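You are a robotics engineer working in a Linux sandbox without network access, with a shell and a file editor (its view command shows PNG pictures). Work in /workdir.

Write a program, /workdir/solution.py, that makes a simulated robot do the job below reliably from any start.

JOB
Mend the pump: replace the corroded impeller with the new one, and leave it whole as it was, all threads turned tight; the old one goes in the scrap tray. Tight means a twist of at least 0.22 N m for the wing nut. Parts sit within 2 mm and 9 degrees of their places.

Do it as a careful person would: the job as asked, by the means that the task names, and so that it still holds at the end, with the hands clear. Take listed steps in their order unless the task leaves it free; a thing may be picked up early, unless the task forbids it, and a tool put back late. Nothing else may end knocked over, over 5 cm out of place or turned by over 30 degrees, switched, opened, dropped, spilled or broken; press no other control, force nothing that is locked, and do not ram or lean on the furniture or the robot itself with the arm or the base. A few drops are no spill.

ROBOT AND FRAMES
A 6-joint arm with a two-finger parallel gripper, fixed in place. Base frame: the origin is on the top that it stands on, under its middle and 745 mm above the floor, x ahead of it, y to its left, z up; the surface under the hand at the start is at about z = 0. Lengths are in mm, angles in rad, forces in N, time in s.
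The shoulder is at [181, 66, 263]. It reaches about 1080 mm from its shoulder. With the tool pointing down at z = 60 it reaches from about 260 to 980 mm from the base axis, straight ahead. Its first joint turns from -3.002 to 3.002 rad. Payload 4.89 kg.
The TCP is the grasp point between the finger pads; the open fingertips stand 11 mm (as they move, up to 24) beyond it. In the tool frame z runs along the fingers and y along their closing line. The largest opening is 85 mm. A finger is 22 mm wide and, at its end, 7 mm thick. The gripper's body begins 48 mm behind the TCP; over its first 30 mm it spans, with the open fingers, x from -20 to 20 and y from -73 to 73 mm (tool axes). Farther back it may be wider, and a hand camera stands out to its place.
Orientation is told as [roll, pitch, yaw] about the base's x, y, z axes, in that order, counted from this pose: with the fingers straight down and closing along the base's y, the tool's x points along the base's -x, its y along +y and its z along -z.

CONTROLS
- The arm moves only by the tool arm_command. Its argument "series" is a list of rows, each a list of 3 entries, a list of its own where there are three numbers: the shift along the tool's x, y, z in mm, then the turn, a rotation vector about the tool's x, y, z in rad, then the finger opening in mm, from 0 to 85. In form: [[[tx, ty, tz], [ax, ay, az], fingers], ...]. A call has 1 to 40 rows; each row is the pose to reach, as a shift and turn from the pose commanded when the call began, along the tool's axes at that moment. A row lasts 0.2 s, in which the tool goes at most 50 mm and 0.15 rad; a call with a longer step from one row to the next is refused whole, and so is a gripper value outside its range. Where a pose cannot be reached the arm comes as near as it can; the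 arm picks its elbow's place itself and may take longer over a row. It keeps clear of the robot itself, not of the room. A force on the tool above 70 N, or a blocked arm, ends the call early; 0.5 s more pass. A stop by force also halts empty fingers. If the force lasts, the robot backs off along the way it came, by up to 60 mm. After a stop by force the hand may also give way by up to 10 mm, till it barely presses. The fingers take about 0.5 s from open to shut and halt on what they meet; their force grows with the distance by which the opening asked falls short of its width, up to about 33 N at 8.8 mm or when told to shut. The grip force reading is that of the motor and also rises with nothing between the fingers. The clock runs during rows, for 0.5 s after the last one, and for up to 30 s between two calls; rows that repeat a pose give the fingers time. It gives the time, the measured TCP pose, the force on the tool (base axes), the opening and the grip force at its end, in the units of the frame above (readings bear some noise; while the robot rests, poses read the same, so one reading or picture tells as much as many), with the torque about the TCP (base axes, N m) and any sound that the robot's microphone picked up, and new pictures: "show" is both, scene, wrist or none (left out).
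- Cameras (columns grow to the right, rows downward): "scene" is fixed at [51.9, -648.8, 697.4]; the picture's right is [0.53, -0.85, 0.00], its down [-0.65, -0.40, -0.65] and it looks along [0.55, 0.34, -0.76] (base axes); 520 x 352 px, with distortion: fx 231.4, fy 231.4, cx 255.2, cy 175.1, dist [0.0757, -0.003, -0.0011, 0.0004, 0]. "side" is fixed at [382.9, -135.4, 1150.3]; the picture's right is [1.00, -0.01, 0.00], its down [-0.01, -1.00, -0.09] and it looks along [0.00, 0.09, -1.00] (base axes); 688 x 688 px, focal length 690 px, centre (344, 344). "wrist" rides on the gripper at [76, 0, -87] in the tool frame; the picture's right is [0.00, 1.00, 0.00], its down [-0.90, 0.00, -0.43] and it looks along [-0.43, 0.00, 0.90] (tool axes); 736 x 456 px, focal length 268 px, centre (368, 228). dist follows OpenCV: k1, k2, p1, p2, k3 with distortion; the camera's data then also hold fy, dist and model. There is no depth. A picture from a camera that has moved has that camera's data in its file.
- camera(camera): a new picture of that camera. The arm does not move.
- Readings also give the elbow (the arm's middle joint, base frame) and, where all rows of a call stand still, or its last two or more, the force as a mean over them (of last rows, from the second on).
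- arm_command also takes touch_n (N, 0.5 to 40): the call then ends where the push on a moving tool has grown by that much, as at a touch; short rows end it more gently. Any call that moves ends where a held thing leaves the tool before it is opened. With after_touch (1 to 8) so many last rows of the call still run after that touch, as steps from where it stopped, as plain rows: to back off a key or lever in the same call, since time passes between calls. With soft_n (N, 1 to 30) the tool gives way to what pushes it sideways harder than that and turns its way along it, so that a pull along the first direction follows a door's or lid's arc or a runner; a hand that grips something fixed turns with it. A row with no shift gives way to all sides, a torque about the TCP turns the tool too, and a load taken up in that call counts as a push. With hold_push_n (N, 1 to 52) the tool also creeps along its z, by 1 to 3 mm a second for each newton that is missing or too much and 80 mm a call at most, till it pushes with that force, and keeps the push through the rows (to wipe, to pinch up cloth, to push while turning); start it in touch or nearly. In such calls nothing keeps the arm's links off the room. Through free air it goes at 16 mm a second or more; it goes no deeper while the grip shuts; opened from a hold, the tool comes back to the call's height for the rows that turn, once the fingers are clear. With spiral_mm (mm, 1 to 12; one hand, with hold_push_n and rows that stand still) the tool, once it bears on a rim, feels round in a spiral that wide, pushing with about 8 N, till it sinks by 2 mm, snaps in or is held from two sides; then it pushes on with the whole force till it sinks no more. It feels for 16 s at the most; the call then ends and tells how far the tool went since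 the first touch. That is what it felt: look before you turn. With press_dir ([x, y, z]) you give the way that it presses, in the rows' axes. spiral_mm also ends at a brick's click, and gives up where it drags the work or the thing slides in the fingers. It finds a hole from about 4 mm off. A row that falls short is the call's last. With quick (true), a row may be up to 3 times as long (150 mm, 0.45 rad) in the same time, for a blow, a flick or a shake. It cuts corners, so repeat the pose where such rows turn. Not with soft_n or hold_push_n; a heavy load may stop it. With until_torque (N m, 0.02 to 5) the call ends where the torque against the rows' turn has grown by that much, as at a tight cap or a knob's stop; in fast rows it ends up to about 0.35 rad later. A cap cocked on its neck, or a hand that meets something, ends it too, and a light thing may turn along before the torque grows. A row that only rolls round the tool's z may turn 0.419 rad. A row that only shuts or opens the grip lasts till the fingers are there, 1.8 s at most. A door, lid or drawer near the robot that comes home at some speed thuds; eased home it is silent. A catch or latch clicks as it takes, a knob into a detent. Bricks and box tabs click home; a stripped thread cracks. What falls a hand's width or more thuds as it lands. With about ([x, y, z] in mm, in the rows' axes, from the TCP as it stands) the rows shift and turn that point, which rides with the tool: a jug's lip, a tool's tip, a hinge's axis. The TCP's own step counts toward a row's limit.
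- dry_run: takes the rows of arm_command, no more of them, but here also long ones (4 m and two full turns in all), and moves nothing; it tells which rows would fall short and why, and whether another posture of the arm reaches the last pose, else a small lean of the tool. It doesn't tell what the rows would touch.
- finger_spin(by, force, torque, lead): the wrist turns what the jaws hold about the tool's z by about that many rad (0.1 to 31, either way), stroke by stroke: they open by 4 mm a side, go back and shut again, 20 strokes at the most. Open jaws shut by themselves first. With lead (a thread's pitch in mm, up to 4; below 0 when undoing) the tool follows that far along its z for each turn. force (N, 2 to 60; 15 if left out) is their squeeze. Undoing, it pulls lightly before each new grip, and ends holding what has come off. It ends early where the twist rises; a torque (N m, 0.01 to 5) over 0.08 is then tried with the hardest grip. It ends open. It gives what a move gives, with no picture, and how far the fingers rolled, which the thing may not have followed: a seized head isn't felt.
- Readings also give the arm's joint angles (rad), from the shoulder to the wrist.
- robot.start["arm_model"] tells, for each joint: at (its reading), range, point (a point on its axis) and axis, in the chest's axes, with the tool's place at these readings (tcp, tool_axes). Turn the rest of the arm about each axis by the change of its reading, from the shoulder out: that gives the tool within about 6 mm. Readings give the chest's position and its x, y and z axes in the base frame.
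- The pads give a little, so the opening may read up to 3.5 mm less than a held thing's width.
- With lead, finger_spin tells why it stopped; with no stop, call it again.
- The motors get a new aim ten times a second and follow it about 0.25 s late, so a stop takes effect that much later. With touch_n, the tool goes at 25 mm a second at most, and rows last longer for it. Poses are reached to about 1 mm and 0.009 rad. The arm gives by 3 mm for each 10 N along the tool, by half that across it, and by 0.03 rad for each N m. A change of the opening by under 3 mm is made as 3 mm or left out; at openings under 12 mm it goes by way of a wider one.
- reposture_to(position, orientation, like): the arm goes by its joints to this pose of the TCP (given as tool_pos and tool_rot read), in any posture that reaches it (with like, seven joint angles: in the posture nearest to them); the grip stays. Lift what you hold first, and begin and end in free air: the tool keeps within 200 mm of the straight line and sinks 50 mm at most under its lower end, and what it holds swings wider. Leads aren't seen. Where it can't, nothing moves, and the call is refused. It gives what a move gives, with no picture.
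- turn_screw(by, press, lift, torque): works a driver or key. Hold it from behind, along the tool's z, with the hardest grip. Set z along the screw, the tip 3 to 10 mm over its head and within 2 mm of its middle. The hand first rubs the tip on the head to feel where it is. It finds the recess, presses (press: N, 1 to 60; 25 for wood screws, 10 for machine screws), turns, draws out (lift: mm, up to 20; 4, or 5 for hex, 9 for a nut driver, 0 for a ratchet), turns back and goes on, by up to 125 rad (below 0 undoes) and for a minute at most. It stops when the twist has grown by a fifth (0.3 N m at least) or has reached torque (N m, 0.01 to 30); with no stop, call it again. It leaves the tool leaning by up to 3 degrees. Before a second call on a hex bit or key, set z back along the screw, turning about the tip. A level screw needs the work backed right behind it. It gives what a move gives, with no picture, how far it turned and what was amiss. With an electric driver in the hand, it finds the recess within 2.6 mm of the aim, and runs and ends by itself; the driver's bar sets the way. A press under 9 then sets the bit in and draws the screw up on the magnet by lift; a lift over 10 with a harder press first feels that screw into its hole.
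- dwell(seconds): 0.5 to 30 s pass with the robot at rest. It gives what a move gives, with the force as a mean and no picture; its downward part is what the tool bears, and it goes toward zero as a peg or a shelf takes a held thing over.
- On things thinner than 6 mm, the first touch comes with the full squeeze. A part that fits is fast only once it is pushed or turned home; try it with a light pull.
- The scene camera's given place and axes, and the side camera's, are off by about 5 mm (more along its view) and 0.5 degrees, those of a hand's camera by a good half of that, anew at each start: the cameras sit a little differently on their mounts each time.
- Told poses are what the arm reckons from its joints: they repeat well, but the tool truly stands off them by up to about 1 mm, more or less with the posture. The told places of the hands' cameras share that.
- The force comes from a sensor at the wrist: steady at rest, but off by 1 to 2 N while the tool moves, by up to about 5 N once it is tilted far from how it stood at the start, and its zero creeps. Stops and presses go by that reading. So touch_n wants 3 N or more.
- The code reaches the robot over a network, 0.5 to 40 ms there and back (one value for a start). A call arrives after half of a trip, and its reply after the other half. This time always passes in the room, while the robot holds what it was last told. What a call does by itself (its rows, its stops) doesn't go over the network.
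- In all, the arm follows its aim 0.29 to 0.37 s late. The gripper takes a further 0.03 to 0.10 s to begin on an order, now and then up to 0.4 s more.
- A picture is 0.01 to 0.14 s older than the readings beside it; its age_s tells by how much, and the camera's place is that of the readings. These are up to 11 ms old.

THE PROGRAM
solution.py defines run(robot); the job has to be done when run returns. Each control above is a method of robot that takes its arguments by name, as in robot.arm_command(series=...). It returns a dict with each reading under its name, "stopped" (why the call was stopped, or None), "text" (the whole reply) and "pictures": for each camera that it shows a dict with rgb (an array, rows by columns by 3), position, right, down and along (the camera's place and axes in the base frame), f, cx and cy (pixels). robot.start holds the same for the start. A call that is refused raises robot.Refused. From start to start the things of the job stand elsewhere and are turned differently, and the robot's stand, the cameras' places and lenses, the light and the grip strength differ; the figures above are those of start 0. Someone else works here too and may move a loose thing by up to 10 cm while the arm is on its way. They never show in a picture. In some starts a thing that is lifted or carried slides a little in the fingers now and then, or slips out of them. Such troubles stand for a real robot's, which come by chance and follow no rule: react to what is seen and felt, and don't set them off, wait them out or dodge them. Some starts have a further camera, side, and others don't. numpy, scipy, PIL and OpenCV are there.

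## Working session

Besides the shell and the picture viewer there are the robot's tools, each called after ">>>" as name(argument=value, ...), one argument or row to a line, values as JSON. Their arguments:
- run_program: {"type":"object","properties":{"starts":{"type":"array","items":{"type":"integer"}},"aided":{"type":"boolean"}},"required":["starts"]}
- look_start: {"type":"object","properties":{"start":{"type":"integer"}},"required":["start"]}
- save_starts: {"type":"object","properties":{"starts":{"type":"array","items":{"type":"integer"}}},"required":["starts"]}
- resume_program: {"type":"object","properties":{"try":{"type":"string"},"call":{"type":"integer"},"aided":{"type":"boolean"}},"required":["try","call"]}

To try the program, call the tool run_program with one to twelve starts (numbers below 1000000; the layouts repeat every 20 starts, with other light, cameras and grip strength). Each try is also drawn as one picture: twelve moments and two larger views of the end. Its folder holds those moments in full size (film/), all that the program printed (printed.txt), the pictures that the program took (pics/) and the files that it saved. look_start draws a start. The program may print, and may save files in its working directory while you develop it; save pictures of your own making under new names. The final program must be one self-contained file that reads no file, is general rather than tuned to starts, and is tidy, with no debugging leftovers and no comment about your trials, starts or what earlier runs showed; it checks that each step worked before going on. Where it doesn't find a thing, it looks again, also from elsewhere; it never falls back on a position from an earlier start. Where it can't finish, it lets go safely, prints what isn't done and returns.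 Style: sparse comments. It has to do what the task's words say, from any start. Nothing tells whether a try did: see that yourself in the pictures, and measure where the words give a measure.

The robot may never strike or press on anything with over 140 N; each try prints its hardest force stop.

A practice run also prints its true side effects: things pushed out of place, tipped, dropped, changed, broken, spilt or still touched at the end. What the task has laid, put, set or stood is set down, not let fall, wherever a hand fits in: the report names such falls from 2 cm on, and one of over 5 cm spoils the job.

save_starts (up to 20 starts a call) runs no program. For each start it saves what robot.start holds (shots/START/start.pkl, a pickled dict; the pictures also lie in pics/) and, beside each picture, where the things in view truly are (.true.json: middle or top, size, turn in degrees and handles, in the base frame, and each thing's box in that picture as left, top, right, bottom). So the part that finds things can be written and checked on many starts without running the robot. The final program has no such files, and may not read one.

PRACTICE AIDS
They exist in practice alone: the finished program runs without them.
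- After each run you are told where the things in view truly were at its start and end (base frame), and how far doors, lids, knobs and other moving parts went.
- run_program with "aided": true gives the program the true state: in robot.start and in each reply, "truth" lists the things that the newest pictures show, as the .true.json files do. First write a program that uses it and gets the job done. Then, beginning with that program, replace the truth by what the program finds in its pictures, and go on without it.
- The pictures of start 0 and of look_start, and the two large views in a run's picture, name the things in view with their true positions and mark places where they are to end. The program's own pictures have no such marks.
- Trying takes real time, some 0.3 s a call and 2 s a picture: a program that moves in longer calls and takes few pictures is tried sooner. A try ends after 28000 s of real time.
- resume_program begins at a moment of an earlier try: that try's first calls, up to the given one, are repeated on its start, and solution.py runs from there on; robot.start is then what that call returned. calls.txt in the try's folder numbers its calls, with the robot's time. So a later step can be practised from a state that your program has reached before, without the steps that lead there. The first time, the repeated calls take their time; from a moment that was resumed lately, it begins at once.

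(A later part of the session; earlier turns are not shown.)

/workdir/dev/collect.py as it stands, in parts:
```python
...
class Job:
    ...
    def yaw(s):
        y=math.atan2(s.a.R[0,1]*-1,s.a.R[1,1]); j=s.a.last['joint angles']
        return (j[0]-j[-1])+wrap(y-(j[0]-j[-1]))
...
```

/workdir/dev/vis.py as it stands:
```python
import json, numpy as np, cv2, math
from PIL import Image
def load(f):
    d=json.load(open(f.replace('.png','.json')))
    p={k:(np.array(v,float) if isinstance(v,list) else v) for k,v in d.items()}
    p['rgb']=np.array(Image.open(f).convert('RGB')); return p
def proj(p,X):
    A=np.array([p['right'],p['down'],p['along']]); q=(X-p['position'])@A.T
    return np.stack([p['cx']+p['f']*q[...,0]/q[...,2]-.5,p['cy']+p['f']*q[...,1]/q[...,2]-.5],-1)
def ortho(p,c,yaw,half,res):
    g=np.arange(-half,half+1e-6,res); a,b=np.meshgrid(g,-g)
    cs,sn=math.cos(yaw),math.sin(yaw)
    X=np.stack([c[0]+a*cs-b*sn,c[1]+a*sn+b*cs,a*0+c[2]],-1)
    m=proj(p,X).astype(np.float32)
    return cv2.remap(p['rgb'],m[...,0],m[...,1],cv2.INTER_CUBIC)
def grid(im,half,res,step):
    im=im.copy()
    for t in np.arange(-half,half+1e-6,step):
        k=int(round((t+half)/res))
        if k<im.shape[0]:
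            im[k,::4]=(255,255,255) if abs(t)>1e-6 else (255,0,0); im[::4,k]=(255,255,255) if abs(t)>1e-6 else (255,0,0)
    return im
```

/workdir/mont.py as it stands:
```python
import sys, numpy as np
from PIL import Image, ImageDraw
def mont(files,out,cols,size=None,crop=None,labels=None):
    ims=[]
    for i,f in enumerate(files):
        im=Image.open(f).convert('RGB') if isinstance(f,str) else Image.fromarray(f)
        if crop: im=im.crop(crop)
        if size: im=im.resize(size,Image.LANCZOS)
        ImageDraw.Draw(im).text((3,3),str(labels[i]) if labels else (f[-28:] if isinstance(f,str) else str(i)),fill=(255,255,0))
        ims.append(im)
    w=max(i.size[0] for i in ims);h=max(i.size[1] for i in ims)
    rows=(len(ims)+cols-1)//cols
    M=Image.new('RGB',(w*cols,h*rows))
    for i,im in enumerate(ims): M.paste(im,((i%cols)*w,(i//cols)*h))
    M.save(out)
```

>>> run_program(
  starts=[5,10,2,4,6,7,9,11,13,14,17,18],
  aided=true,
)

```text
start 5: the program ran to its end; ended at 273 s after 82 calls; force stops 0; side effects: none; picture: runs/017_start5/film.png
truly, at the start (base frame, mm): new impeller middle [675.0, -307.0, 13.0], turned -150.0 degrees; pump cover middle [422.0, -356.0, 176.0], turned -45.0 degrees; wing nut middle [385.0, -297.0, 171.0], turned -45.0 degrees; wing nut middle [481.0, -393.0, 171.0], turned -45.0 degrees; corroded impeller middle [433.0, -345.0, 165.0], turned -45.0 degrees; scrap tray inside top [643.0, -502.0, 4.0], turned 25.0 degrees
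truly, at the end (base frame, mm): new impeller middle [675.0, -307.0, 13.0], turned -150.0 degrees; pump cover middle [422.0, -356.0, 176.0], turned -45.0 degrees; wing nut middle [533.0, -642.0, 11.0], turned -62.0 degrees; wing nut middle [250.0, -445.0, 11.0], turned -81.0 degrees; corroded impeller middle [433.0, -345.0, 165.0], turned -45.0 degrees; scrap tray inside top [643.0, -502.0, 4.0], turned 25.0 degrees; scrap tray middle [643.0, -502.0, 14.0], turned 25.0 degrees; pump leaflet middle [413.0, 54.0, 133.0], turned -24.0 degrees
  23.4 spots [ 376.43145751 -571.27416998    0.        ] [ 249.15223689 -443.99494937    0.        ] [ 531.99494937 -641.9848481     0.        ] | pos [421.6, -356.2, 250.3] w 85.2  
 117.7 off 11 | pos [480.3, -393.6, 204.7] w 4.0  
 227.1 off 11 | pos [384.4, -297.8, 204.4] w 4.0  
 248.5 HALT None | pos [432.5, -345.1, 234.1] w 0.0 stopped in row 5: the held thing left th 
 249.4   held up pump cover [  0.   -0.1 -61.9] dyaw 0.1 tilt 0 | pos [432.7, -345.3, 237.9] w 0.0  
 249.4 DROPPED pump cover | pos [432.7, -345.3, 237.9] w 0.0  
 252.4 [{'name': 'pump cover', 'centre': [422.0, -356.0, 176.0], 'size': [160.0, 122.0, 52.0], 'yaw': -45.0, 'tilt': 0, 'foot_top_z': [150.0, 202.0]}] | pos [432.7, -345.2, 237.9] w 0.0  
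 272.6 TIPPED [{'name': 'pump cover', 'centre': [422.0, -356.0, 176.0], 'size': [160.0, 122.0, 52.0], 'yaw': -45.0, 'tilt': 0, 'foot_top_z': [150.0, 202.0]}] | pos [432.3, -345.4, 264.8] w 85.2  
TROUBLE tipped

start 10: the program ran to its end; ended at 143 s after 45 calls; force stops 0; side effects: none; picture: runs/017_start10/film.png
truly, at the start (base frame, mm): new impeller middle [408.0, -413.0, 13.0], turned -56.0 degrees; pump cover middle [281.0, -285.0, 176.0], turned -45.0 degrees; wing nut middle [243.0, -226.0, 171.0], turned -45.0 degrees; wing nut middle [339.0, -322.0, 171.0], turned -45.0 degrees; corroded impeller middle [291.0, -274.0, 165.0], turned -45.0 degrees; scrap tray inside top [566.0, -359.0, 4.0], turned 90.0 degrees
truly, at the end (base frame, mm): new impeller middle [408.0, -413.0, 13.0], turned -56.0 degrees; pump cover middle [281.0, -285.0, 176.0], turned -45.0 degrees; wing nut middle [243.0, -226.0, 171.0], turned -45.0 degrees; wing nut middle [107.0, -448.0, 6.0], turned 156.0 degrees; corroded impeller middle [291.0, -274.0, 165.0], turned -45.0 degrees; scrap tray inside top [566.0, -359.0, 4.0], turned 90.0 degrees
  22.9 spots [ 234.43145751 -500.27416998    0.        ] [ 121.29437252 -387.13708499    0.        ] [ 404.13708499 -613.41125497    0.        ] | pos [279.7, -285.5, 250.2] w 85.2  
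 112.4 off 11 | pos [338.9, -322.2, 204.9] w 4.0  
 117.5 HALT None | pos [120.7, -386.9, 244.6] w 0.0 stopped in row 16: the held thing left t {'heard': 'thud'}
 117.5 DROPPED wing nut | pos [120.7, -386.9, 244.6] w 0.0 stopped in row 16: the held thing left t {'heard': 'thud'}
 120.4 [{'name': 'wing nut', 'centre': [243.0, -226.0, 171.0], 'size': [34.0, 15.0, 22.0], 'yaw': -45.0, 'tilt': 0, 'foot_top_z': [160.0, 182.0]}, {'name': 'wing nut', 'centre': [107.0, -448.0, 6.0], 'size': [34.0, 15.0, 22.0], 'yaw': 156.0, 'tilt': 115, 'foot_top_z': [-5.0, 18.0]}] | pos [120.8, -386.9, 244.6] w 0.0  
 123.2 MOVED wing nut [ 121. -387.  245.] -> {'name': 'wing nut', 'centre': [107.0, -448.0, 6.0], 'size': [34.0, 15.0, 22.0], 'yaw': 156.0, 'tilt': 115, 'foot_top_z': [-5.0, 18.0]} | pos [112.1, -431.9, 264.3] w 24.0  
 143.4 TIPPED [{'name': 'wing nut', 'centre': [243.0, -226.0, 171.0], 'size': [34.0, 15.0, 22.0], 'yaw': -45.0, 'tilt': 0, 'foot_top_z': [160.0, 182.0]}, {'name': 'wing nut', 'centre': [107.0, -448.0, 6.0], 'size': [34.0, 15.0, 22.0], 'yaw': 156.0, 'tilt': 115, 'foot_top_z': [-5.0, 18.0]}] | pos [107.1, -447.3, 265.8] w 84.8  
TROUBLE tipped

start 2: the program ran to its end; ended at 627 s after 259 calls; force stops 0; side effects: none; picture: runs/017_start2/film.png
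truly, at the start (base frame, mm): new impeller middle [618.0, -286.0, 13.0], turned 178.0 degrees; pump cover middle [351.0, -356.0, 176.0], turned -45.0 degrees; wing nut middle [314.0, -297.0, 171.0], turned -45.0 degrees; wing nut middle [410.0, -393.0, 171.0], turned -45.0 degrees; corroded impeller middle [362.0, -345.0, 165.0], turned -45.0 degrees; scrap tray inside top [665.0, -502.0, 4.0], turned -45.0 degrees
truly, at the end (base frame, mm): new impeller middle [362.0, -345.0, 165.0], turned 135.0 degrees; pump cover middle [351.0, -355.0, 176.0], turned -44.0 degrees; wing nut middle [314.0, -297.0, 171.0], turned -46.0 degrees; wing nut middle [410.0, -393.0, 171.0], turned 0.0 degrees; corroded impeller middle [664.0, -502.0, 17.0], turned 36.0 degrees; scrap tray inside top [665.0, -502.0, 4.0], turned -45.0 degrees; scrap tray middle [665.0, -502.0, 14.0], turned -45.0 degrees
  23.2 spots [ 305.43145751 -571.27416998    0.        ] [ 475.13708499 -514.70562748    0.        ] [ 178.15223689 -443.99494937    0.        ] | pos [350.6, -356.0, 250.2] w 85.1  
 114.8 off 11 | pos [410.3, -392.9, 204.4] w 4.2  
 217.5 off 11 | pos [314.6, -297.3, 205.2] w 4.2  
 261.9 HALT tray | pos [608.3, -487.4, 263.7] w 0.0 stopped in row 8: the held thing left th {'heard': 'thud'}
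 263.2   held up corroded impeller [ -64.5  -20.1 -207.7] dyaw -0.0 tilt 0 | pos [608.8, -487.4, 220.7] w 0.0  
 263.2 DROPPED corroded impeller | pos [608.8, -487.4, 220.7] w 0.0  
 266.2 [{'name': 'corroded impeller', 'centre': [549.0, -456.0, 13.0], 'size': [62.0, 62.0, 25.0], 'yaw': -45.0, 'tilt': 0, 'foot_top_z': [0.0, 25.0]}] | pos [608.7, -487.3, 220.7] w 0.0  
 268.6 MOVED corroded impeller [ 608. -487.  220.] -> {'name': 'corroded impeller', 'centre': [549.0, -456.0, 13.0], 'size': [62.0, 62.0, 25.0], 'yaw': -45.0, 'tilt': 0, 'foot_top_z': [0.0, 25.0]} | pos [636.4, -523.6, 264.4] w 50.5  
 312.4   held down new impeller [  0.7  -0.4 -25.1] dyaw 176.8 tilt 0 | pos [361.8, -345.2, 218.1] w 23.9  
 318.9   held in new impeller [  0.3  -0.3 -25.1] dyaw 177.0 tilt 0 | pos [362.0, -344.6, 190.1] w 23.9 stopped in row 16: the force on the tool 
 329.3 MOVED pump cover [ 305. -570.   26.] -> {'name': 'pump cover', 'centre': [257.0, -517.0, 26.0], 'size': [160.0, 122.0, 52.0], 'yaw': -79.0, 'tilt': 0, 'foot_top_z': [0.0, 52.0]} | pos [305.5, -570.0, 79.2] w 63.8  
 332.2 MOVED pump cover [ 272. -514.   26.] -> {'name': 'pump cover', 'centre': [246.0, -500.0, 26.0], 'size': [160.0, 122.0, 52.0], 'yaw': -79.0, 'tilt': 0, 'foot_top_z': [0.0, 52.0]} | pos [278.0, -559.8, 264.8] w 63.8  
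 350.2   held in pump cover [ -1.    0.  -30.6] dyaw 1.2 tilt 0 | pos [362.1, -344.9, 206.6] w 39.9 stopped in row 15: the force on the tool 
 388.1 pull [ 4.38 -0.92 -4.48] | pos [315.0, -297.1, 201.6] w 4.2  
 481.3 seat 12 44 | pos [314.1, -297.0, 195.8] w 4.2 stopped in row 5: the torque grew by the 
 487.8 tight 5 | pos [314.2, -296.9, 195.8] w 4.6  
 523.3 pull [ 3.21 -1.15 -4.4 ] | pos [411.3, -393.0, 201.5] w 4.2  
 608.0 seat 11 159 | pos [410.8, -393.3, 195.5] w 4.2 stopped in row 9: the torque grew by the 
 618.9 tight 9 | pos [410.9, -393.4, 195.4] w 4.6

start 4: the program ran to its end; ended at 605 s after 245 calls; force stops 0; side effects: none; picture: runs/017_start4/film.png
truly, at the start (base frame, mm): new impeller middle [473.0, -306.0, 13.0], turned -54.0 degrees; pump cover middle [281.0, -285.0, 176.0], turned -45.0 degrees; wing nut middle [243.0, -226.0, 171.0], turned -45.0 degrees; wing nut middle [339.0, -322.0, 171.0], turned -45.0 degrees; corroded impeller middle [291.0, -274.0, 165.0], turned -45.0 degrees; scrap tray inside top [594.0, -431.0, 4.0], turned -45.0 degrees
truly, at the end (base frame, mm): new impeller middle [291.0, -274.0, 165.0], turned 45.0 degrees; pump cover middle [281.0, -285.0, 176.0], turned -45.0 degrees; wing nut middle [243.0, -226.0, 171.0], turned -41.0 degrees; wing nut middle [339.0, -322.0, 171.0], turned -14.0 degrees; corroded impeller middle [595.0, -432.0, 17.0], turned -51.0 degrees; scrap tray inside top [594.0, -431.0, 4.0], turned -45.0 degrees; scrap tray middle [594.0, -431.0, 14.0], turned -45.0 degrees
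  23.5 spots [ 234.43145751 -500.27416998    0.        ] [ 418.27922061 -486.13203436    0.        ] [ 121.29437252 -387.13708499    0.        ] | pos [279.3, -285.3, 250.1] w 85.3  
 114.3 off 11 | pos [339.2, -321.9, 204.5] w 4.0  
 217.2 off 11 | pos [243.4, -226.2, 204.8] w 4.0  
 365.3 pull [ 4.07 -3.84 -5.15] | pos [243.2, -226.0, 201.8] w 4.0  
 459.2 seat 12 42 | pos [243.1, -226.1, 195.8] w 4.0 stopped in row 5: the torque grew by the 
 464.6 tight 4 | pos [243.2, -226.0, 195.8] w 4.4  
 501.9 pull [ 0.19 -0.95 -4.86] | pos [339.3, -322.4, 201.7] w 4.0  
 584.9 seat 11 169 | pos [339.6, -322.2, 195.6] w 4.0 stopped in row 9: the torque grew by the 
 596.6 tight 10 | pos [339.6, -322.2, 195.5] w 4.4

start 6: the program ran to its end; ended at 596 s after 246 calls; force stops 0; side effects: none; picture: runs/017_start6/film.png
truly, at the start (base frame, mm): new impeller middle [463.0, -218.0, 13.0], turned -132.0 degrees; pump cover middle [281.0, -214.0, 176.0], turned -45.0 degrees; wing nut middle [243.0, -156.0, 171.0], turned -45.0 degrees; wing nut middle [339.0, -252.0, 171.0], turned -45.0 degrees; corroded impeller middle [291.0, -204.0, 165.0], turned -45.0 degrees; scrap tray inside top [537.0, -354.0, 4.0], turned 106.0 degrees
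truly, at the end (base frame, mm): new impeller middle [291.0, -204.0, 165.0], turned -45.0 degrees; pump cover middle [281.0, -214.0, 176.0], turned -45.0 degrees; wing nut middle [243.0, -156.0, 171.0], turned -44.0 degrees; wing nut middle [339.0, -252.0, 171.0], turned 1.0 degrees; corroded impeller middle [537.0, -354.0, 17.0], turned -50.0 degrees; scrap tray inside top [537.0, -354.0, 4.0], turned 106.0 degrees; scrap tray middle [537.0, -354.0, 14.0], turned 106.0 degrees
  22.8 spots [ 234.43145751 -430.27416998    0.        ] [ 418.27922061 -500.9848481     0.        ] [ 404.13708499 -373.70562748    0.        ] | pos [279.8, -215.6, 250.7] w 85.1  
 116.3 off 11 | pos [339.9, -251.9, 204.4] w 4.0  
 222.4 off 11 | pos [242.9, -155.6, 204.9] w 4.0  
 360.7 pull [ 5.83  0.25 -5.7 ] | pos [243.4, -155.4, 201.7] w 4.0  
 450.0 seat 12 39 | pos [243.2, -155.6, 195.2] w 4.0 stopped in row 5: the torque grew by the 
 455.9 tight 5 | pos [243.3, -155.5, 195.2] w 4.4  
 493.1 pull [ 5.18 -1.71 -4.57] | pos [340.1, -251.5, 201.7] w 4.0  
 575.5 seat 11 146 | pos [339.5, -251.5, 195.1] w 4.0 stopped in row 9: the torque grew by the 
 588.4 tight 12 | pos [339.9, -251.8, 195.4] w 4.4

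start 7: the program ran to its end; ended at 623 s after 248 calls; force stops 0; side effects: none; picture: runs/017_start7/film.png
truly, at the start (base frame, mm): new impeller middle [505.0, -475.0, 13.0], turned -40.0 degrees; pump cover middle [351.0, -356.0, 176.0], turned -45.0 degrees; wing nut middle [314.0, -297.0, 171.0], turned -45.0 degrees; wing nut middle [410.0, -393.0, 171.0], turned -45.0 degrees; corroded impeller middle [362.0, -345.0, 165.0], turned -45.0 degrees; scrap tray inside top [665.0, -502.0, 4.0], turned -45.0 degrees
truly, at the end (base frame, mm): new impeller middle [362.0, -345.0, 165.0], turned 135.0 degrees; pump cover middle [351.0, -356.0, 176.0], turned -45.0 degrees; wing nut middle [314.0, -297.0, 171.0], turned -43.0 degrees; wing nut middle [410.0, -393.0, 171.0], turned 3.0 degrees; corroded impeller middle [665.0, -502.0, 17.0], turned -51.0 degrees; scrap tray inside top [665.0, -502.0, 4.0], turned -45.0 degrees; scrap tray middle [665.0, -502.0, 14.0], turned -45.0 degrees
  23.7 spots [ 305.43145751 -571.27416998    0.        ] [ 178.15223689 -443.99494937    0.        ] [ 489.27922061 -670.26911935    0.        ] | pos [350.3, -355.9, 249.8] w 85.1  
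 116.1 off 11 | pos [410.0, -393.5, 204.2] w 3.8  
 221.4 off 11 | pos [313.6, -297.1, 205.3] w 3.8  
 375.3 pull [-0.39 -5.32 -5.02] | pos [313.7, -297.8, 201.7] w 3.8  
 467.5 seat 12 40 | pos [313.8, -297.5, 196.0] w 3.8 stopped in row 5: the torque grew by the 
 474.1 tight 5 | pos [313.8, -297.5, 196.0] w 4.5  
 513.2 pull [ 1.72 -1.97 -4.66] | pos [410.3, -393.7, 201.8] w 3.8  
 599.3 seat 11 140 | pos [410.4, -393.5, 195.7] w 3.8 stopped in row 8: the torque grew by the 
 614.9 tight 13 | pos [410.6, -393.7, 195.6] w 4.5

start 9: the program ran to its end; ended at 141 s after 43 calls; force stops 0; side effects: none; picture: runs/017_start9/film.png
truly, at the start (base frame, mm): new impeller middle [481.0, -398.0, 13.0], turned 55.0 degrees; pump cover middle [316.0, -320.0, 176.0], turned -45.0 degrees; wing nut middle [279.0, -262.0, 171.0], turned -45.0 degrees; wing nut middle [375.0, -358.0, 171.0], turned -45.0 degrees; corroded impeller middle [327.0, -310.0, 165.0], turned -45.0 degrees; scrap tray inside top [629.0, -467.0, 4.0], turned -45.0 degrees; scrap tray middle [629.0, -467.0, 14.0], turned -45.0 degrees
truly, at the end (base frame, mm): new impeller middle [481.0, -398.0, 13.0], turned 55.0 degrees; pump cover middle [316.0, -320.0, 176.0], turned -45.0 degrees; wing nut middle [279.0, -262.0, 171.0], turned -45.0 degrees; wing nut middle [375.0, -358.0, 177.0], turned 23.0 degrees; corroded impeller middle [327.0, -310.0, 165.0], turned -45.0 degrees; scrap tray inside top [629.0, -467.0, 4.0], turned -45.0 degrees; scrap tray middle [629.0, -467.0, 14.0], turned -45.0 degrees
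  22.9 spots [ 270.43145751 -536.27416998    0.        ] [ 143.15223689 -408.99494937    0.        ] [ 468.42135624 -592.84271247    0.        ] | pos [315.9, -321.7, 250.2] w 85.2  
 116.6 off 11 | pos [376.1, -357.3, 203.9] w 4.1  
 117.6 HALT None | pos [373.9, -358.3, 246.1] w 0.0 stopped in row 2: the held thing left th 
 117.6   held up wing nut [  1.1  -0.2 -69.1] dyaw -1.9 tilt 0 | pos [373.9, -358.3, 246.1] w 0.0 stopped in row 2: the held thing left th 
 117.6 DROPPED wing nut | pos [373.9, -358.3, 246.1] w 0.0 stopped in row 2: the held thing left th 
 120.5 [{'name': 'wing nut', 'centre': [279.0, -262.0, 171.0], 'size': [34.0, 15.0, 22.0], 'yaw': -45.0, 'tilt': 0, 'foot_top_z': [160.0, 182.0]}, {'name': 'wing nut', 'centre': [375.0, -358.0, 177.0], 'size': [34.0, 15.0, 22.0], 'yaw': 23.0, 'tilt': 0, 'foot_top_z': [166.0, 188.0]}] | pos [373.9, -358.2, 246.3] w 0.0  
 140.8 TIPPED [{'name': 'wing nut', 'centre': [279.0, -262.0, 171.0], 'size': [34.0, 15.0, 22.0], 'yaw': -45.0, 'tilt': 0, 'foot_top_z': [160.0, 182.0]}, {'name': 'wing nut', 'centre': [375.0, -358.0, 177.0], 'size': [34.0, 15.0, 22.0], 'yaw': 23.0, 'tilt': 0, 'foot_top_z': [166.0, 188.0]}] | pos [375.5, -358.0, 264.0] w 84.8  
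TROUBLE tipped

start 11: the program ran to its end; ended at 600 s after 250 calls; force stops 0; side effects: none; picture: runs/017_start11/film.png
truly, at the start (base frame, mm): new impeller middle [639.0, -296.0, 13.0], turned -65.0 degrees; pump cover middle [422.0, -285.0, 176.0], turned -45.0 degrees; wing nut middle [385.0, -226.0, 171.0], turned -45.0 degrees; wing nut middle [481.0, -323.0, 171.0], turned -45.0 degrees; corroded impeller middle [433.0, -274.0, 165.0], turned -45.0 degrees; scrap tray inside top [735.0, -431.0, 4.0], turned -45.0 degrees; pump leaflet middle [383.0, 162.0, 133.0], turned -52.0 degrees
truly, at the end (base frame, mm): new impeller middle [433.0, -275.0, 165.0], turned 45.0 degrees; pump cover middle [422.0, -285.0, 176.0], turned -45.0 degrees; wing nut middle [385.0, -226.0, 171.0], turned -42.0 degrees; wing nut middle [481.0, -323.0, 171.0], turned 1.0 degrees; corroded impeller middle [734.0, -431.0, 17.0], turned -39.0 degrees; scrap tray inside top [735.0, -431.0, 4.0], turned -45.0 degrees; scrap tray middle [735.0, -431.0, 14.0], turned -45.0 degrees
  22.5 spots [ 376.43145751 -500.60750331    0.        ] [ 249.15223689 -373.3282827     0.        ] [ 546.13708499 -444.03896082    0.        ] | pos [421.0, -285.2, 250.3] w 85.2  
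 116.7 off 11 | pos [480.3, -322.9, 204.5] w 3.9  
 218.1 off 11 | pos [384.5, -226.3, 204.5] w 3.9  
 360.3 pull [-1.71 -2.66 -5.  ] | pos [384.3, -226.7, 201.5] w 3.9  
 450.9 seat 12 37 | pos [385.2, -226.7, 195.3] w 3.9 stopped in row 4: the torque grew by the 
 457.1 tight 5 | pos [385.2, -227.0, 195.3] w 4.5  
 495.6 pull [-2.05 -2.51 -3.9 ] | pos [480.3, -322.7, 201.6] w 3.9  
 577.9 seat 11 142 | pos [480.7, -322.6, 195.6] w 3.9 stopped in row 8: the torque grew by the 
 592.3 tight 13 | pos [480.7, -322.6, 195.6] w 4.5

start 13: the program ran to its end; ended at 142 s after 43 calls; force stops 0; side effects: none; picture: runs/017_start13/film.png
truly, at the start (base frame, mm): new impeller middle [190.0, -701.0, 13.0], turned -157.0 degrees; pump cover middle [197.0, -500.0, 176.0], turned -90.0 degrees; wing nut middle [212.0, -432.0, 171.0], turned -90.0 degrees; wing nut middle [212.0, -568.0, 171.0], turned -90.0 degrees; corroded impeller middle [212.0, -500.0, 165.0], turned -90.0 degrees; scrap tray inside top [351.0, -610.0, 4.0], turned -95.0 degrees
truly, at the end (base frame, mm): new impeller middle [190.0, -701.0, 13.0], turned -157.0 degrees; pump cover middle [197.0, -500.0, 176.0], turned -90.0 degrees; wing nut middle [212.0, -432.0, 171.0], turned -90.0 degrees; wing nut middle [217.0, -566.0, 178.0], turned -5.0 degrees; corroded impeller middle [212.0, -500.0, 165.0], turned -90.0 degrees; scrap tray inside top [351.0, -610.0, 4.0], turned -95.0 degrees; scrap tray middle [351.0, -610.0, 14.0], turned -95.0 degrees
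  23.9 spots [ 332. -780.    0.] [  32. -600.    0.] [ 292. -700.    0.] | pos [196.5, -499.7, 249.4] w 85.2  
 116.5 off 11 | pos [211.5, -568.9, 204.5] w 3.9  
 117.4   held up wing nut [  4.4   0.7 -40.4] dyaw -4.3 tilt 33 | pos [212.6, -567.9, 218.4] w 0.0  
 117.4 DROPPED wing nut | pos [212.6, -567.9, 218.4] w 0.0  
 120.3 [{'name': 'wing nut', 'centre': [212.0, -432.0, 171.0], 'size': [34.0, 15.0, 22.0], 'yaw': -90.0, 'tilt': 0, 'foot_top_z': [160.0, 182.0]}, {'name': 'wing nut', 'centre': [217.0, -567.0, 178.0], 'size': [34.0, 15.0, 22.0], 'yaw': -3.0, 'tilt': 32, 'foot_top_z': [159.0, 197.0]}] | pos [212.5, -567.9, 218.3] w 0.0  
 124.8 MOVED wing nut [ 212. -568.  218.] -> {'name': 'wing nut', 'centre': [217.0, -566.0, 178.0], 'size': [34.0, 15.0, 22.0], 'yaw': -5.0, 'tilt': 30, 'foot_top_z': [159.0, 197.0]} | pos [213.2, -613.6, 265.1] w 24.0  
 142.1 TIPPED [{'name': 'wing nut', 'centre': [212.0, -432.0, 171.0], 'size': [34.0, 15.0, 22.0], 'yaw': -90.0, 'tilt': 0, 'foot_top_z': [160.0, 182.0]}, {'name': 'wing nut', 'centre': [217.0, -566.0, 178.0], 'size': [34.0, 15.0, 22.0], 'yaw': -5.0, 'tilt': 30, 'foot_top_z': [159.0, 197.0]}] | pos [216.3, -566.4, 264.7] w 84.9  
TROUBLE tipped

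start 14: the program ran to its end; ended at 624 s after 248 calls; force stops 0; side effects: none; picture: runs/017_start14/film.png
truly, at the start (base frame, mm): new impeller middle [447.0, -341.0, 13.0], turned -70.0 degrees; pump cover middle [316.0, -179.0, 176.0], turned -45.0 degrees; wing nut middle [279.0, -120.0, 171.0], turned -45.0 degrees; wing nut middle [375.0, -216.0, 171.0], turned -45.0 degrees; corroded impeller middle [327.0, -168.0, 165.0], turned -45.0 degrees; scrap tray inside top [629.0, -325.0, 4.0], turned -45.0 degrees
truly, at the end (base frame, mm): new impeller middle [327.0, -168.0, 165.0], turned 135.0 degrees; pump cover middle [316.0, -179.0, 176.0], turned -45.0 degrees; wing nut middle [279.0, -120.0, 171.0], turned -43.0 degrees; wing nut middle [375.0, -216.0, 171.0], turned 5.0 degrees; corroded impeller middle [630.0, -325.0, 17.0], turned -39.0 degrees; scrap tray inside top [629.0, -325.0, 4.0], turned -45.0 degrees; scrap tray middle [629.0, -325.0, 14.0], turned -45.0 degrees
  23.2 spots [ 270.43145751 -394.27416998    0.        ] [ 524.98989873 -196.28427125    0.        ] [ 411.85281374 -535.69552622    0.        ] | pos [315.4, -179.3, 250.6] w 85.2  
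 118.3 off 11 | pos [374.5, -216.1, 204.5] w 4.0  
 226.7 off 11 | pos [278.7, -120.3, 204.7] w 4.0  
 361.0   held down wing nut [  0.2  -0.5 -28.6] dyaw -0.0 tilt 1 | pos [278.7, -120.6, 220.6] w 4.0  
 369.5   held sp wing nut [  0.9  -0.2 -28.2] dyaw -0.0 tilt 0 | pos [278.1, -120.1, 205.2] w 4.0 stopped in row 2: it sank and bears agai {'the tool went since the first touch': [-0.3, 0.0, -0.2]}
 379.4 pull [ 0.95 -2.43 -4.21] | pos [278.6, -120.0, 201.8] w 4.0  
 472.1 seat 12 44 | pos [278.7, -120.3, 195.7] w 4.0 stopped in row 5: the torque grew by the 
 477.5 tight 4 | pos [278.7, -120.3, 195.6] w 4.4  
 516.6 pull [-0.12 -0.21 -4.67] | pos [374.5, -216.1, 201.5] w 4.0  
 602.2 seat 11 142 | pos [374.5, -216.3, 195.4] w 4.0 stopped in row 8: the torque grew by the 
 616.3 tight 12 | pos [374.4, -216.1, 195.3] w 4.4

start 17: the program ran to its end; ended at 621 s after 253 calls; force stops 0; side effects: none; picture: runs/017_start17/film.png
truly, at the start (base frame, mm): new impeller middle [553.0, -243.0, 13.0], turned 91.0 degrees; pump cover middle [281.0, -285.0, 176.0], turned -45.0 degrees; wing nut middle [243.0, -226.0, 171.0], turned -45.0 degrees; wing nut middle [339.0, -322.0, 171.0], turned -45.0 degrees; corroded impeller middle [291.0, -274.0, 165.0], turned -45.0 degrees; scrap tray inside top [594.0, -431.0, 4.0], turned -45.0 degrees
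truly, at the end (base frame, mm): new impeller middle [291.0, -274.0, 165.0], turned 44.0 degrees; pump cover middle [281.0, -284.0, 176.0], turned -45.0 degrees; wing nut middle [243.0, -226.0, 171.0], turned -40.0 degrees; wing nut middle [339.0, -322.0, 171.0], turned -11.0 degrees; corroded impeller middle [595.0, -431.0, 17.0], turned -51.0 degrees; scrap tray inside top [594.0, -431.0, 4.0], turned -45.0 degrees; scrap tray middle [594.0, -431.0, 14.0], turned -45.0 degrees
  23.4 spots [ 234.43145751 -500.27416998    0.        ] [ 404.13708499 -443.70562748    0.        ] [ 121.29437252 -387.13708499    0.        ] | pos [279.7, -285.4, 250.1] w 85.2  
 114.6 off 11 | pos [338.9, -322.1, 204.3] w 4.1  
 118.5 HALT None | pos [404.2, -443.4, 218.1] w 0.0 stopped in row 11: the held thing left t {'heard': 'thud'}
 118.5 DROPPED wing nut | pos [404.2, -443.4, 218.1] w 0.0 stopped in row 11: the held thing left t {'heard': 'thud'}
 121.4 [{'name': 'wing nut', 'centre': [243.0, -226.0, 171.0], 'size': [34.0, 15.0, 22.0], 'yaw': -45.0, 'tilt': 0, 'foot_top_z': [160.0, 182.0]}, {'name': 'wing nut', 'centre': [402.0, -438.0, 11.0], 'size': [34.0, 15.0, 22.0], 'yaw': -59.0, 'tilt': 0, 'foot_top_z': [0.0, 22.0]}] | pos [404.2, -443.4, 218.1] w 0.0  
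 123.9 MOVED wing nut [ 404. -443.  218.] -> {'name': 'wing nut', 'centre': [402.0, -438.0, 11.0], 'size': [34.0, 15.0, 22.0], 'yaw': -59.0, 'tilt': 0, 'foot_top_z': [0.0, 22.0]} | pos [423.2, -485.7, 264.3] w 24.0  
 234.5 off 11 | pos [243.1, -225.8, 204.8] w 4.1  
 373.0   held sp wing nut [  0.4   0.3 -27.2] dyaw -0.2 tilt 0 | pos [242.7, -226.4, 204.2] w 4.1 stopped in row 2: it sank and bears agai {'the tool went since the first touch': [0.6, -0.3, -4.4]}
 383.0 pull [-0.24 -0.89 -4.94] | pos [243.2, -226.2, 201.2] w 4.1  
 474.2 seat 12 47 | pos [243.0, -226.5, 195.3] w 4.1 stopped in row 5: the torque grew by the 
 478.6 tight 3 | pos [243.0, -226.5, 195.3] w 4.3  
 517.1 pull [-0.14 -0.85 -5.16] | pos [339.0, -322.5, 201.3] w 4.1  
 601.8 seat 11 170 | pos [339.1, -322.7, 195.1] w 4.1 stopped in row 9: the torque grew by the 
 612.9 tight 9 | pos [339.0, -322.6, 195.0] w 4.3

start 18: the program ran to its end; ended at 177 s after 61 calls; force stops 8, the hardest at 112 N; side effects: none; picture: runs/017_start18/film.png
truly, at the start (base frame, mm): new impeller middle [495.0, -326.0, 13.0], turned -173.0 degrees; pump cover middle [351.0, -214.0, 176.0], turned -45.0 degrees; wing nut middle [314.0, -156.0, 171.0], turned -45.0 degrees; wing nut middle [410.0, -252.0, 171.0], turned -45.0 degrees; corroded impeller middle [362.0, -204.0, 165.0], turned -45.0 degrees; scrap tray inside top [665.0, -361.0, 4.0], turned -45.0 degrees
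truly, at the end (base frame, mm): new impeller middle [495.0, -326.0, 13.0], turned -173.0 degrees; pump cover middle [351.0, -214.0, 176.0], turned -45.0 degrees; wing nut middle [314.0, -156.0, 171.0], turned -45.0 degrees; wing nut middle [421.0, -296.0, 11.0], turned 20.0 degrees; corroded impeller middle [362.0, -204.0, 165.0], turned -45.0 degrees; scrap tray inside top [665.0, -361.0, 4.0], turned -45.0 degrees; scrap tray middle [665.0, -361.0, 14.0], turned -45.0 degrees
VED wing nut [ 431. -337.  218.] -> {'name': 'wing nut', 'centre': [421.0, -296.0, 11.0], 'size': [34.0, 15.0, 22.0], 'yaw': 20.0, 'tilt': 0, 'foot_top_z': [0.0, 22.0]} | pos [455.3, -376.0, 264.9] w 23.9  
 131.4 HALT mid_win | pos [422.6, -299.3, 140.1] w 23.9 stopped in row 4: the force on the tool  {'stops so far': '1, the hardest at 70 N'}
 132.6 HALT near_win | pos [423.8, -301.5, 137.2] w 23.6 stopped in row 2: the force on the tool  {'stops so far': '2, the hardest at 76 N'}
 133.8 HALT None | pos [424.1, -301.8, 137.5] w 23.6 stopped in row 1: the force on the tool  {'stops so far': '2, the hardest at 76 N'}
 135.2   held grip wing nut [   0.8   -6.7 -127.8] dyaw 179.6 tilt 0 | pos [424.1, -302.0, 138.8] w 0.0  {'stops so far': '2, the hardest at 76 N'}
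 145.1 HALT mid_win | pos [422.8, -297.1, 140.6] w 23.9 stopped in row 4: the force on the tool  {'stops so far': '3, the hardest at 76 N'}
 146.3 HALT near_win | pos [424.5, -299.8, 136.3] w 23.9 stopped in row 2: the force on the tool  {'stops so far': '4, the hardest at 104 N'}
 147.6 HALT None | pos [424.8, -301.4, 136.5] w 23.6 stopped in row 1: the force on the tool  {'stops so far': '4, the hardest at 104 N'}
 149.4   held grip wing nut [   1.5   -5.5 -125.3] dyaw 180.0 tilt 0 | pos [424.3, -300.6, 136.3] w 0.0  {'stops so far': '4, the hardest at 104 N'}
 159.2 HALT mid_win | pos [423.1, -297.6, 140.5] w 23.9 stopped in row 4: the force on the tool  {'stops so far': '5, the hardest at 104 N'}
 160.4 HALT near_win | pos [424.6, -301.1, 136.0] w 25.6 stopped in row 2: the force on the tool  {'stops so far': '6, the hardest at 104 N'}
 161.6 HALT None | pos [424.7, -301.6, 136.3] w 25.2 stopped in row 1: the force on the tool  {'stops so far': '6, the hardest at 104 N'}
 163.1   held grip wing nut [   1.6   -5.5 -125.6] dyaw -179.9 tilt 0 | pos [424.4, -300.6, 136.6] w 0.0  {'stops so far': '6, the hardest at 104 N'}
 173.0 HALT mid_win | pos [423.1, -297.5, 140.3] w 23.6 stopped in row 4: the force on the tool  {'stops so far': '7, the hardest at 104 N'}
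 174.2 HALT near_win | pos [424.5, -301.0, 136.0] w 23.6 stopped in row 2: the force on the tool  {'stops so far': '8, the hardest at 112 N'}
 175.2 HALT None | pos [424.7, -301.6, 136.7] w 23.6 stopped in row 1: the force on the tool  {'stops so far': '8, the hardest at 112 N'}
 176.6   held grip wing nut [   1.5   -5.6 -126.1] dyaw -180.0 tilt 0 | pos [424.3, -300.8, 137.1] w 0.0  {'stops so far': '8, the hardest at 112 N'}
TROUBLE no pick
```

```bash
cd /workdir
python3 -c "
from mont import mont
import glob
fs=sorted(glob.glob('runs/017_start10/d*tipped.png'))+sorted(glob.glob('runs/017_start13/d*tipped.png'))
print(fs)
mont(fs,'v/a.png',2)
"
```

```text
['runs/017_start10/d011_tipped.png', 'runs/017_start10/d012_tipped.png', 'runs/017_start10/d013_tipped.png', 'runs/017_start13/d011_tipped.png', 'runs/017_start13/d012_tipped.png', 'runs/017_start13/d013_tipped.png']
```

View /workdir/v/a.png

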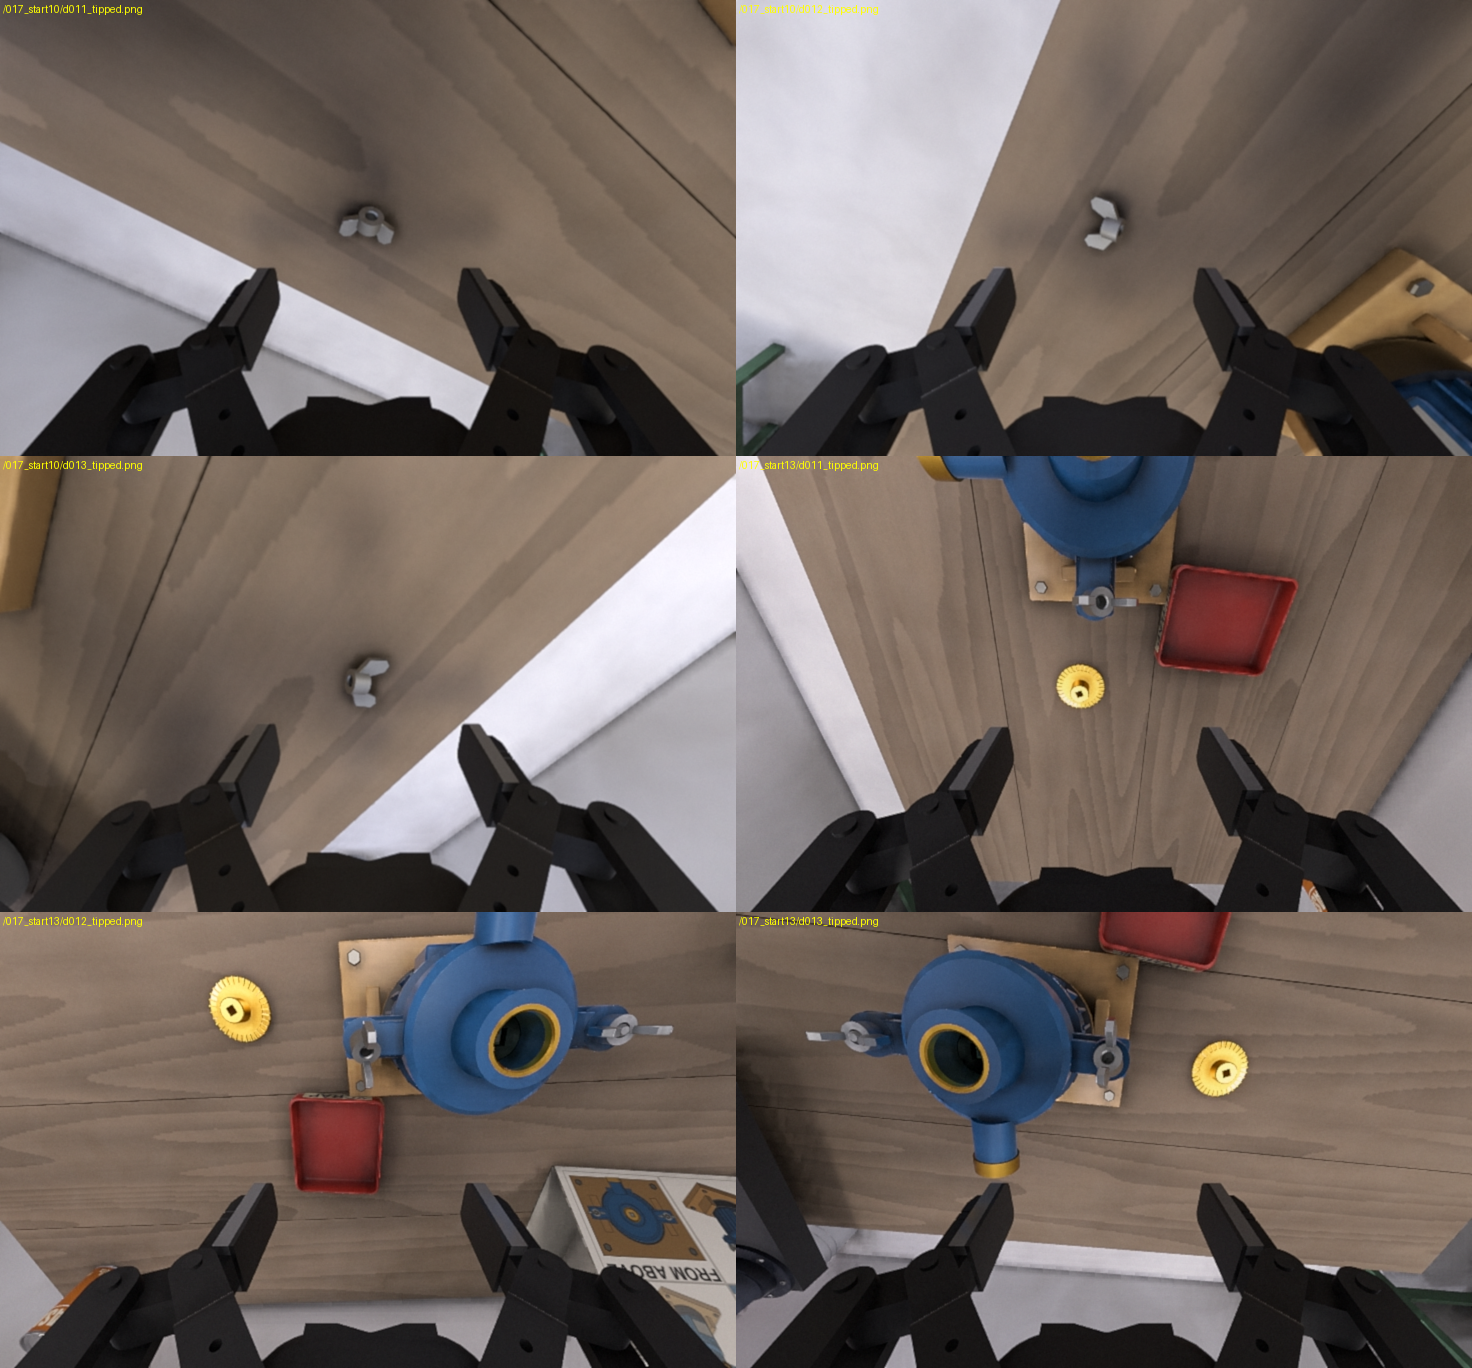

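```bash
cd /workdir && cat > dev/t1.py <<'EOF'
import sys; sys.path.insert(0,'dev'); sys.path.insert(0,'.')
from vis import *
from mont import mont
import glob
ims=[]
for f in sorted(glob.glob('runs/017_start10/d*tipped.png')):
    p=load(f); ims.append(grid(ortho(p,[107,-448,6],math.radians(156),25,0.1),25,0.1,5))
for f in sorted(glob.glob('runs/017_start13/d*tipped.png')):
    p=load(f); ims.append(grid(ortho(p,[217,-566,178],math.radians(-5),25,0.1),25,0.1,5))
mont(ims,'v/a.png',3)
EOF
python3 dev/t1.py
```

```text
(no output)
```

View /workdir/v/a.png

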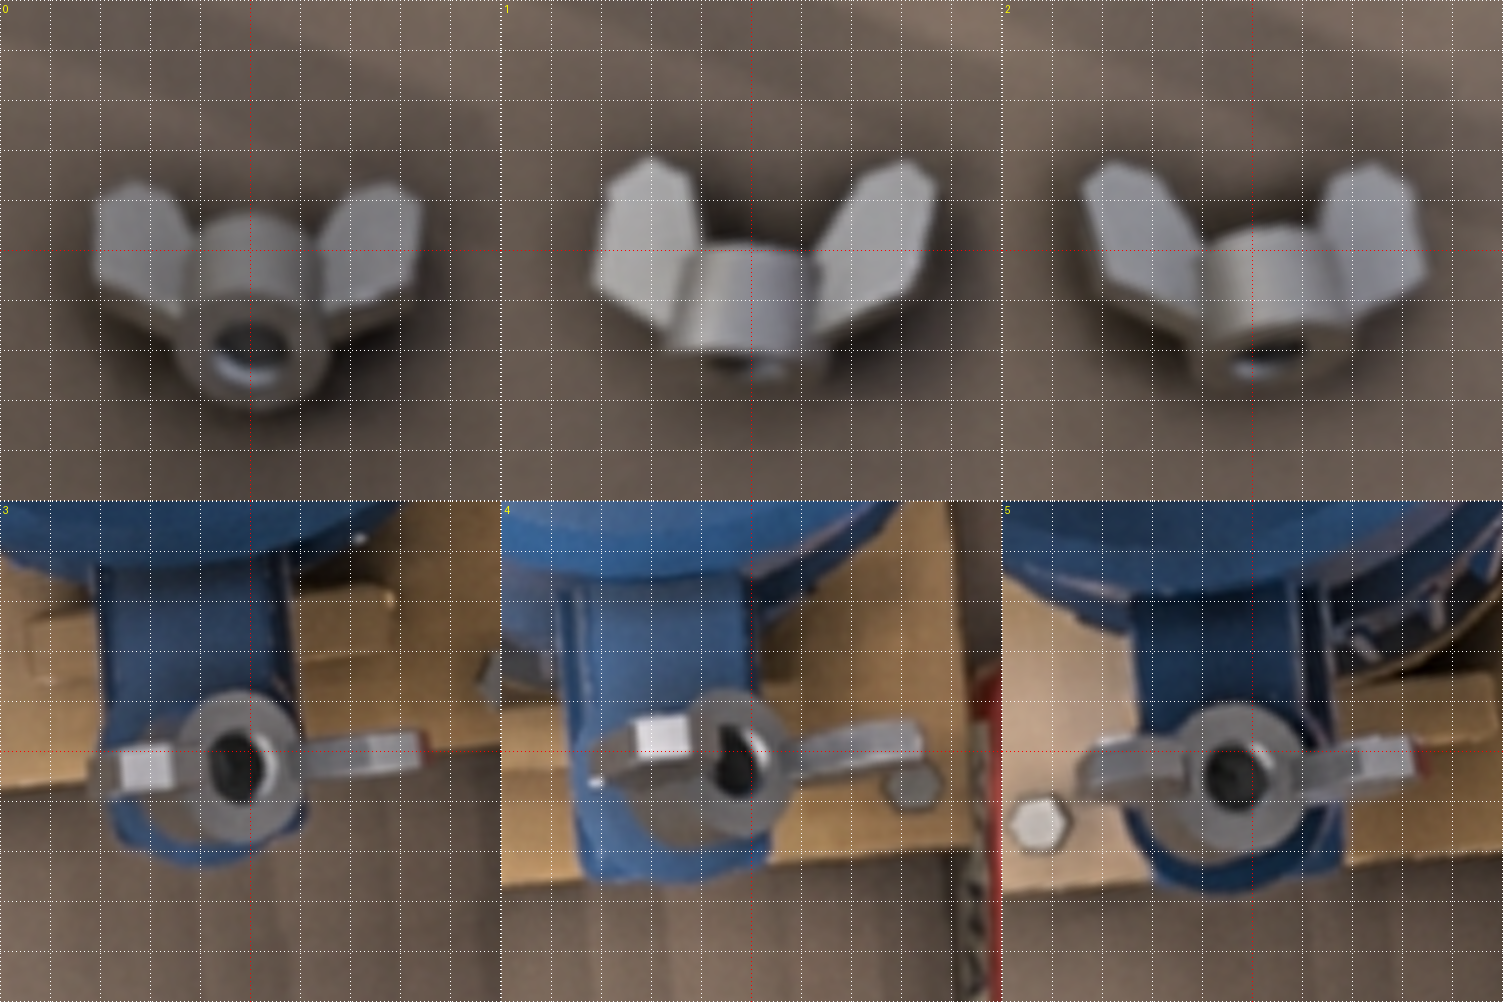

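```bash
cd /workdir && ls runs/017_start2/d*.png | xargs -n1 basename | tr '\n' ' '; python3 -c "
from mont import mont
import glob
R='runs/017_start2/'
tags=['far_new','mid_new','near_new','grip_new','inserted','new_on','bare','old_on']
fs=[sorted(glob.glob(R+'d*_'+t+'.png'))[-1] for t in tags]
mont(fs,'v/a.png',2)
tags=['far_pum','mid_pum','near_pum','grip_pum','covered','cover_back','spiral','nut_set']
fs=[sorted(glob.glob(R+'d*_'+t+'.png'))[-1] for t in tags]
mont(fs,'v/b.png',2)
"
```

```text
d000_over.png d001_over.png d002_over.png d003_cal.png d004_cal.png d005_cal.png d006_cal.png d007_cal.png d008_nut_on.png d009_held.png d010_put.png d011_nut_on.png d012_held.png d013_put.png d014_cover_on.png d015_grip_cover_on.png d016_held.png d017_put.png d018_open.png d019_old_on.png d020_grip_old.png d021_tray.png d022_dropped.png d023_far_cor.png d024_mid_cor.png d025_near_cor.png d026_grip_cor.png d027_held.png d028_put.png d029_bare.png d030_far_new.png d031_mid_new.png d032_near_new.png d033_grip_new.png d034_held.png d035_inserted.png d036_new_on.png d037_far_pum.png d038_mid_pum.png d039_near_pum.png d040_far_pum.png d041_mid_pum.png d042_near_pum.png d043_grip_pum.png d044_held.png d045_covered.png d046_cover_back.png d047_far_win.png d048_mid_win.png d049_near_win.png d050_grip_win.png d051_held.png d052_spiral.png d053_nut_set.png d054_nut_done.png d055_far_win.png d056_mid_win.png d057_near_win.png d058_grip_win.png d059_held.png d060_spiral.png d061_nut_set.png d062_nut_done.png d063_end.png 
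```

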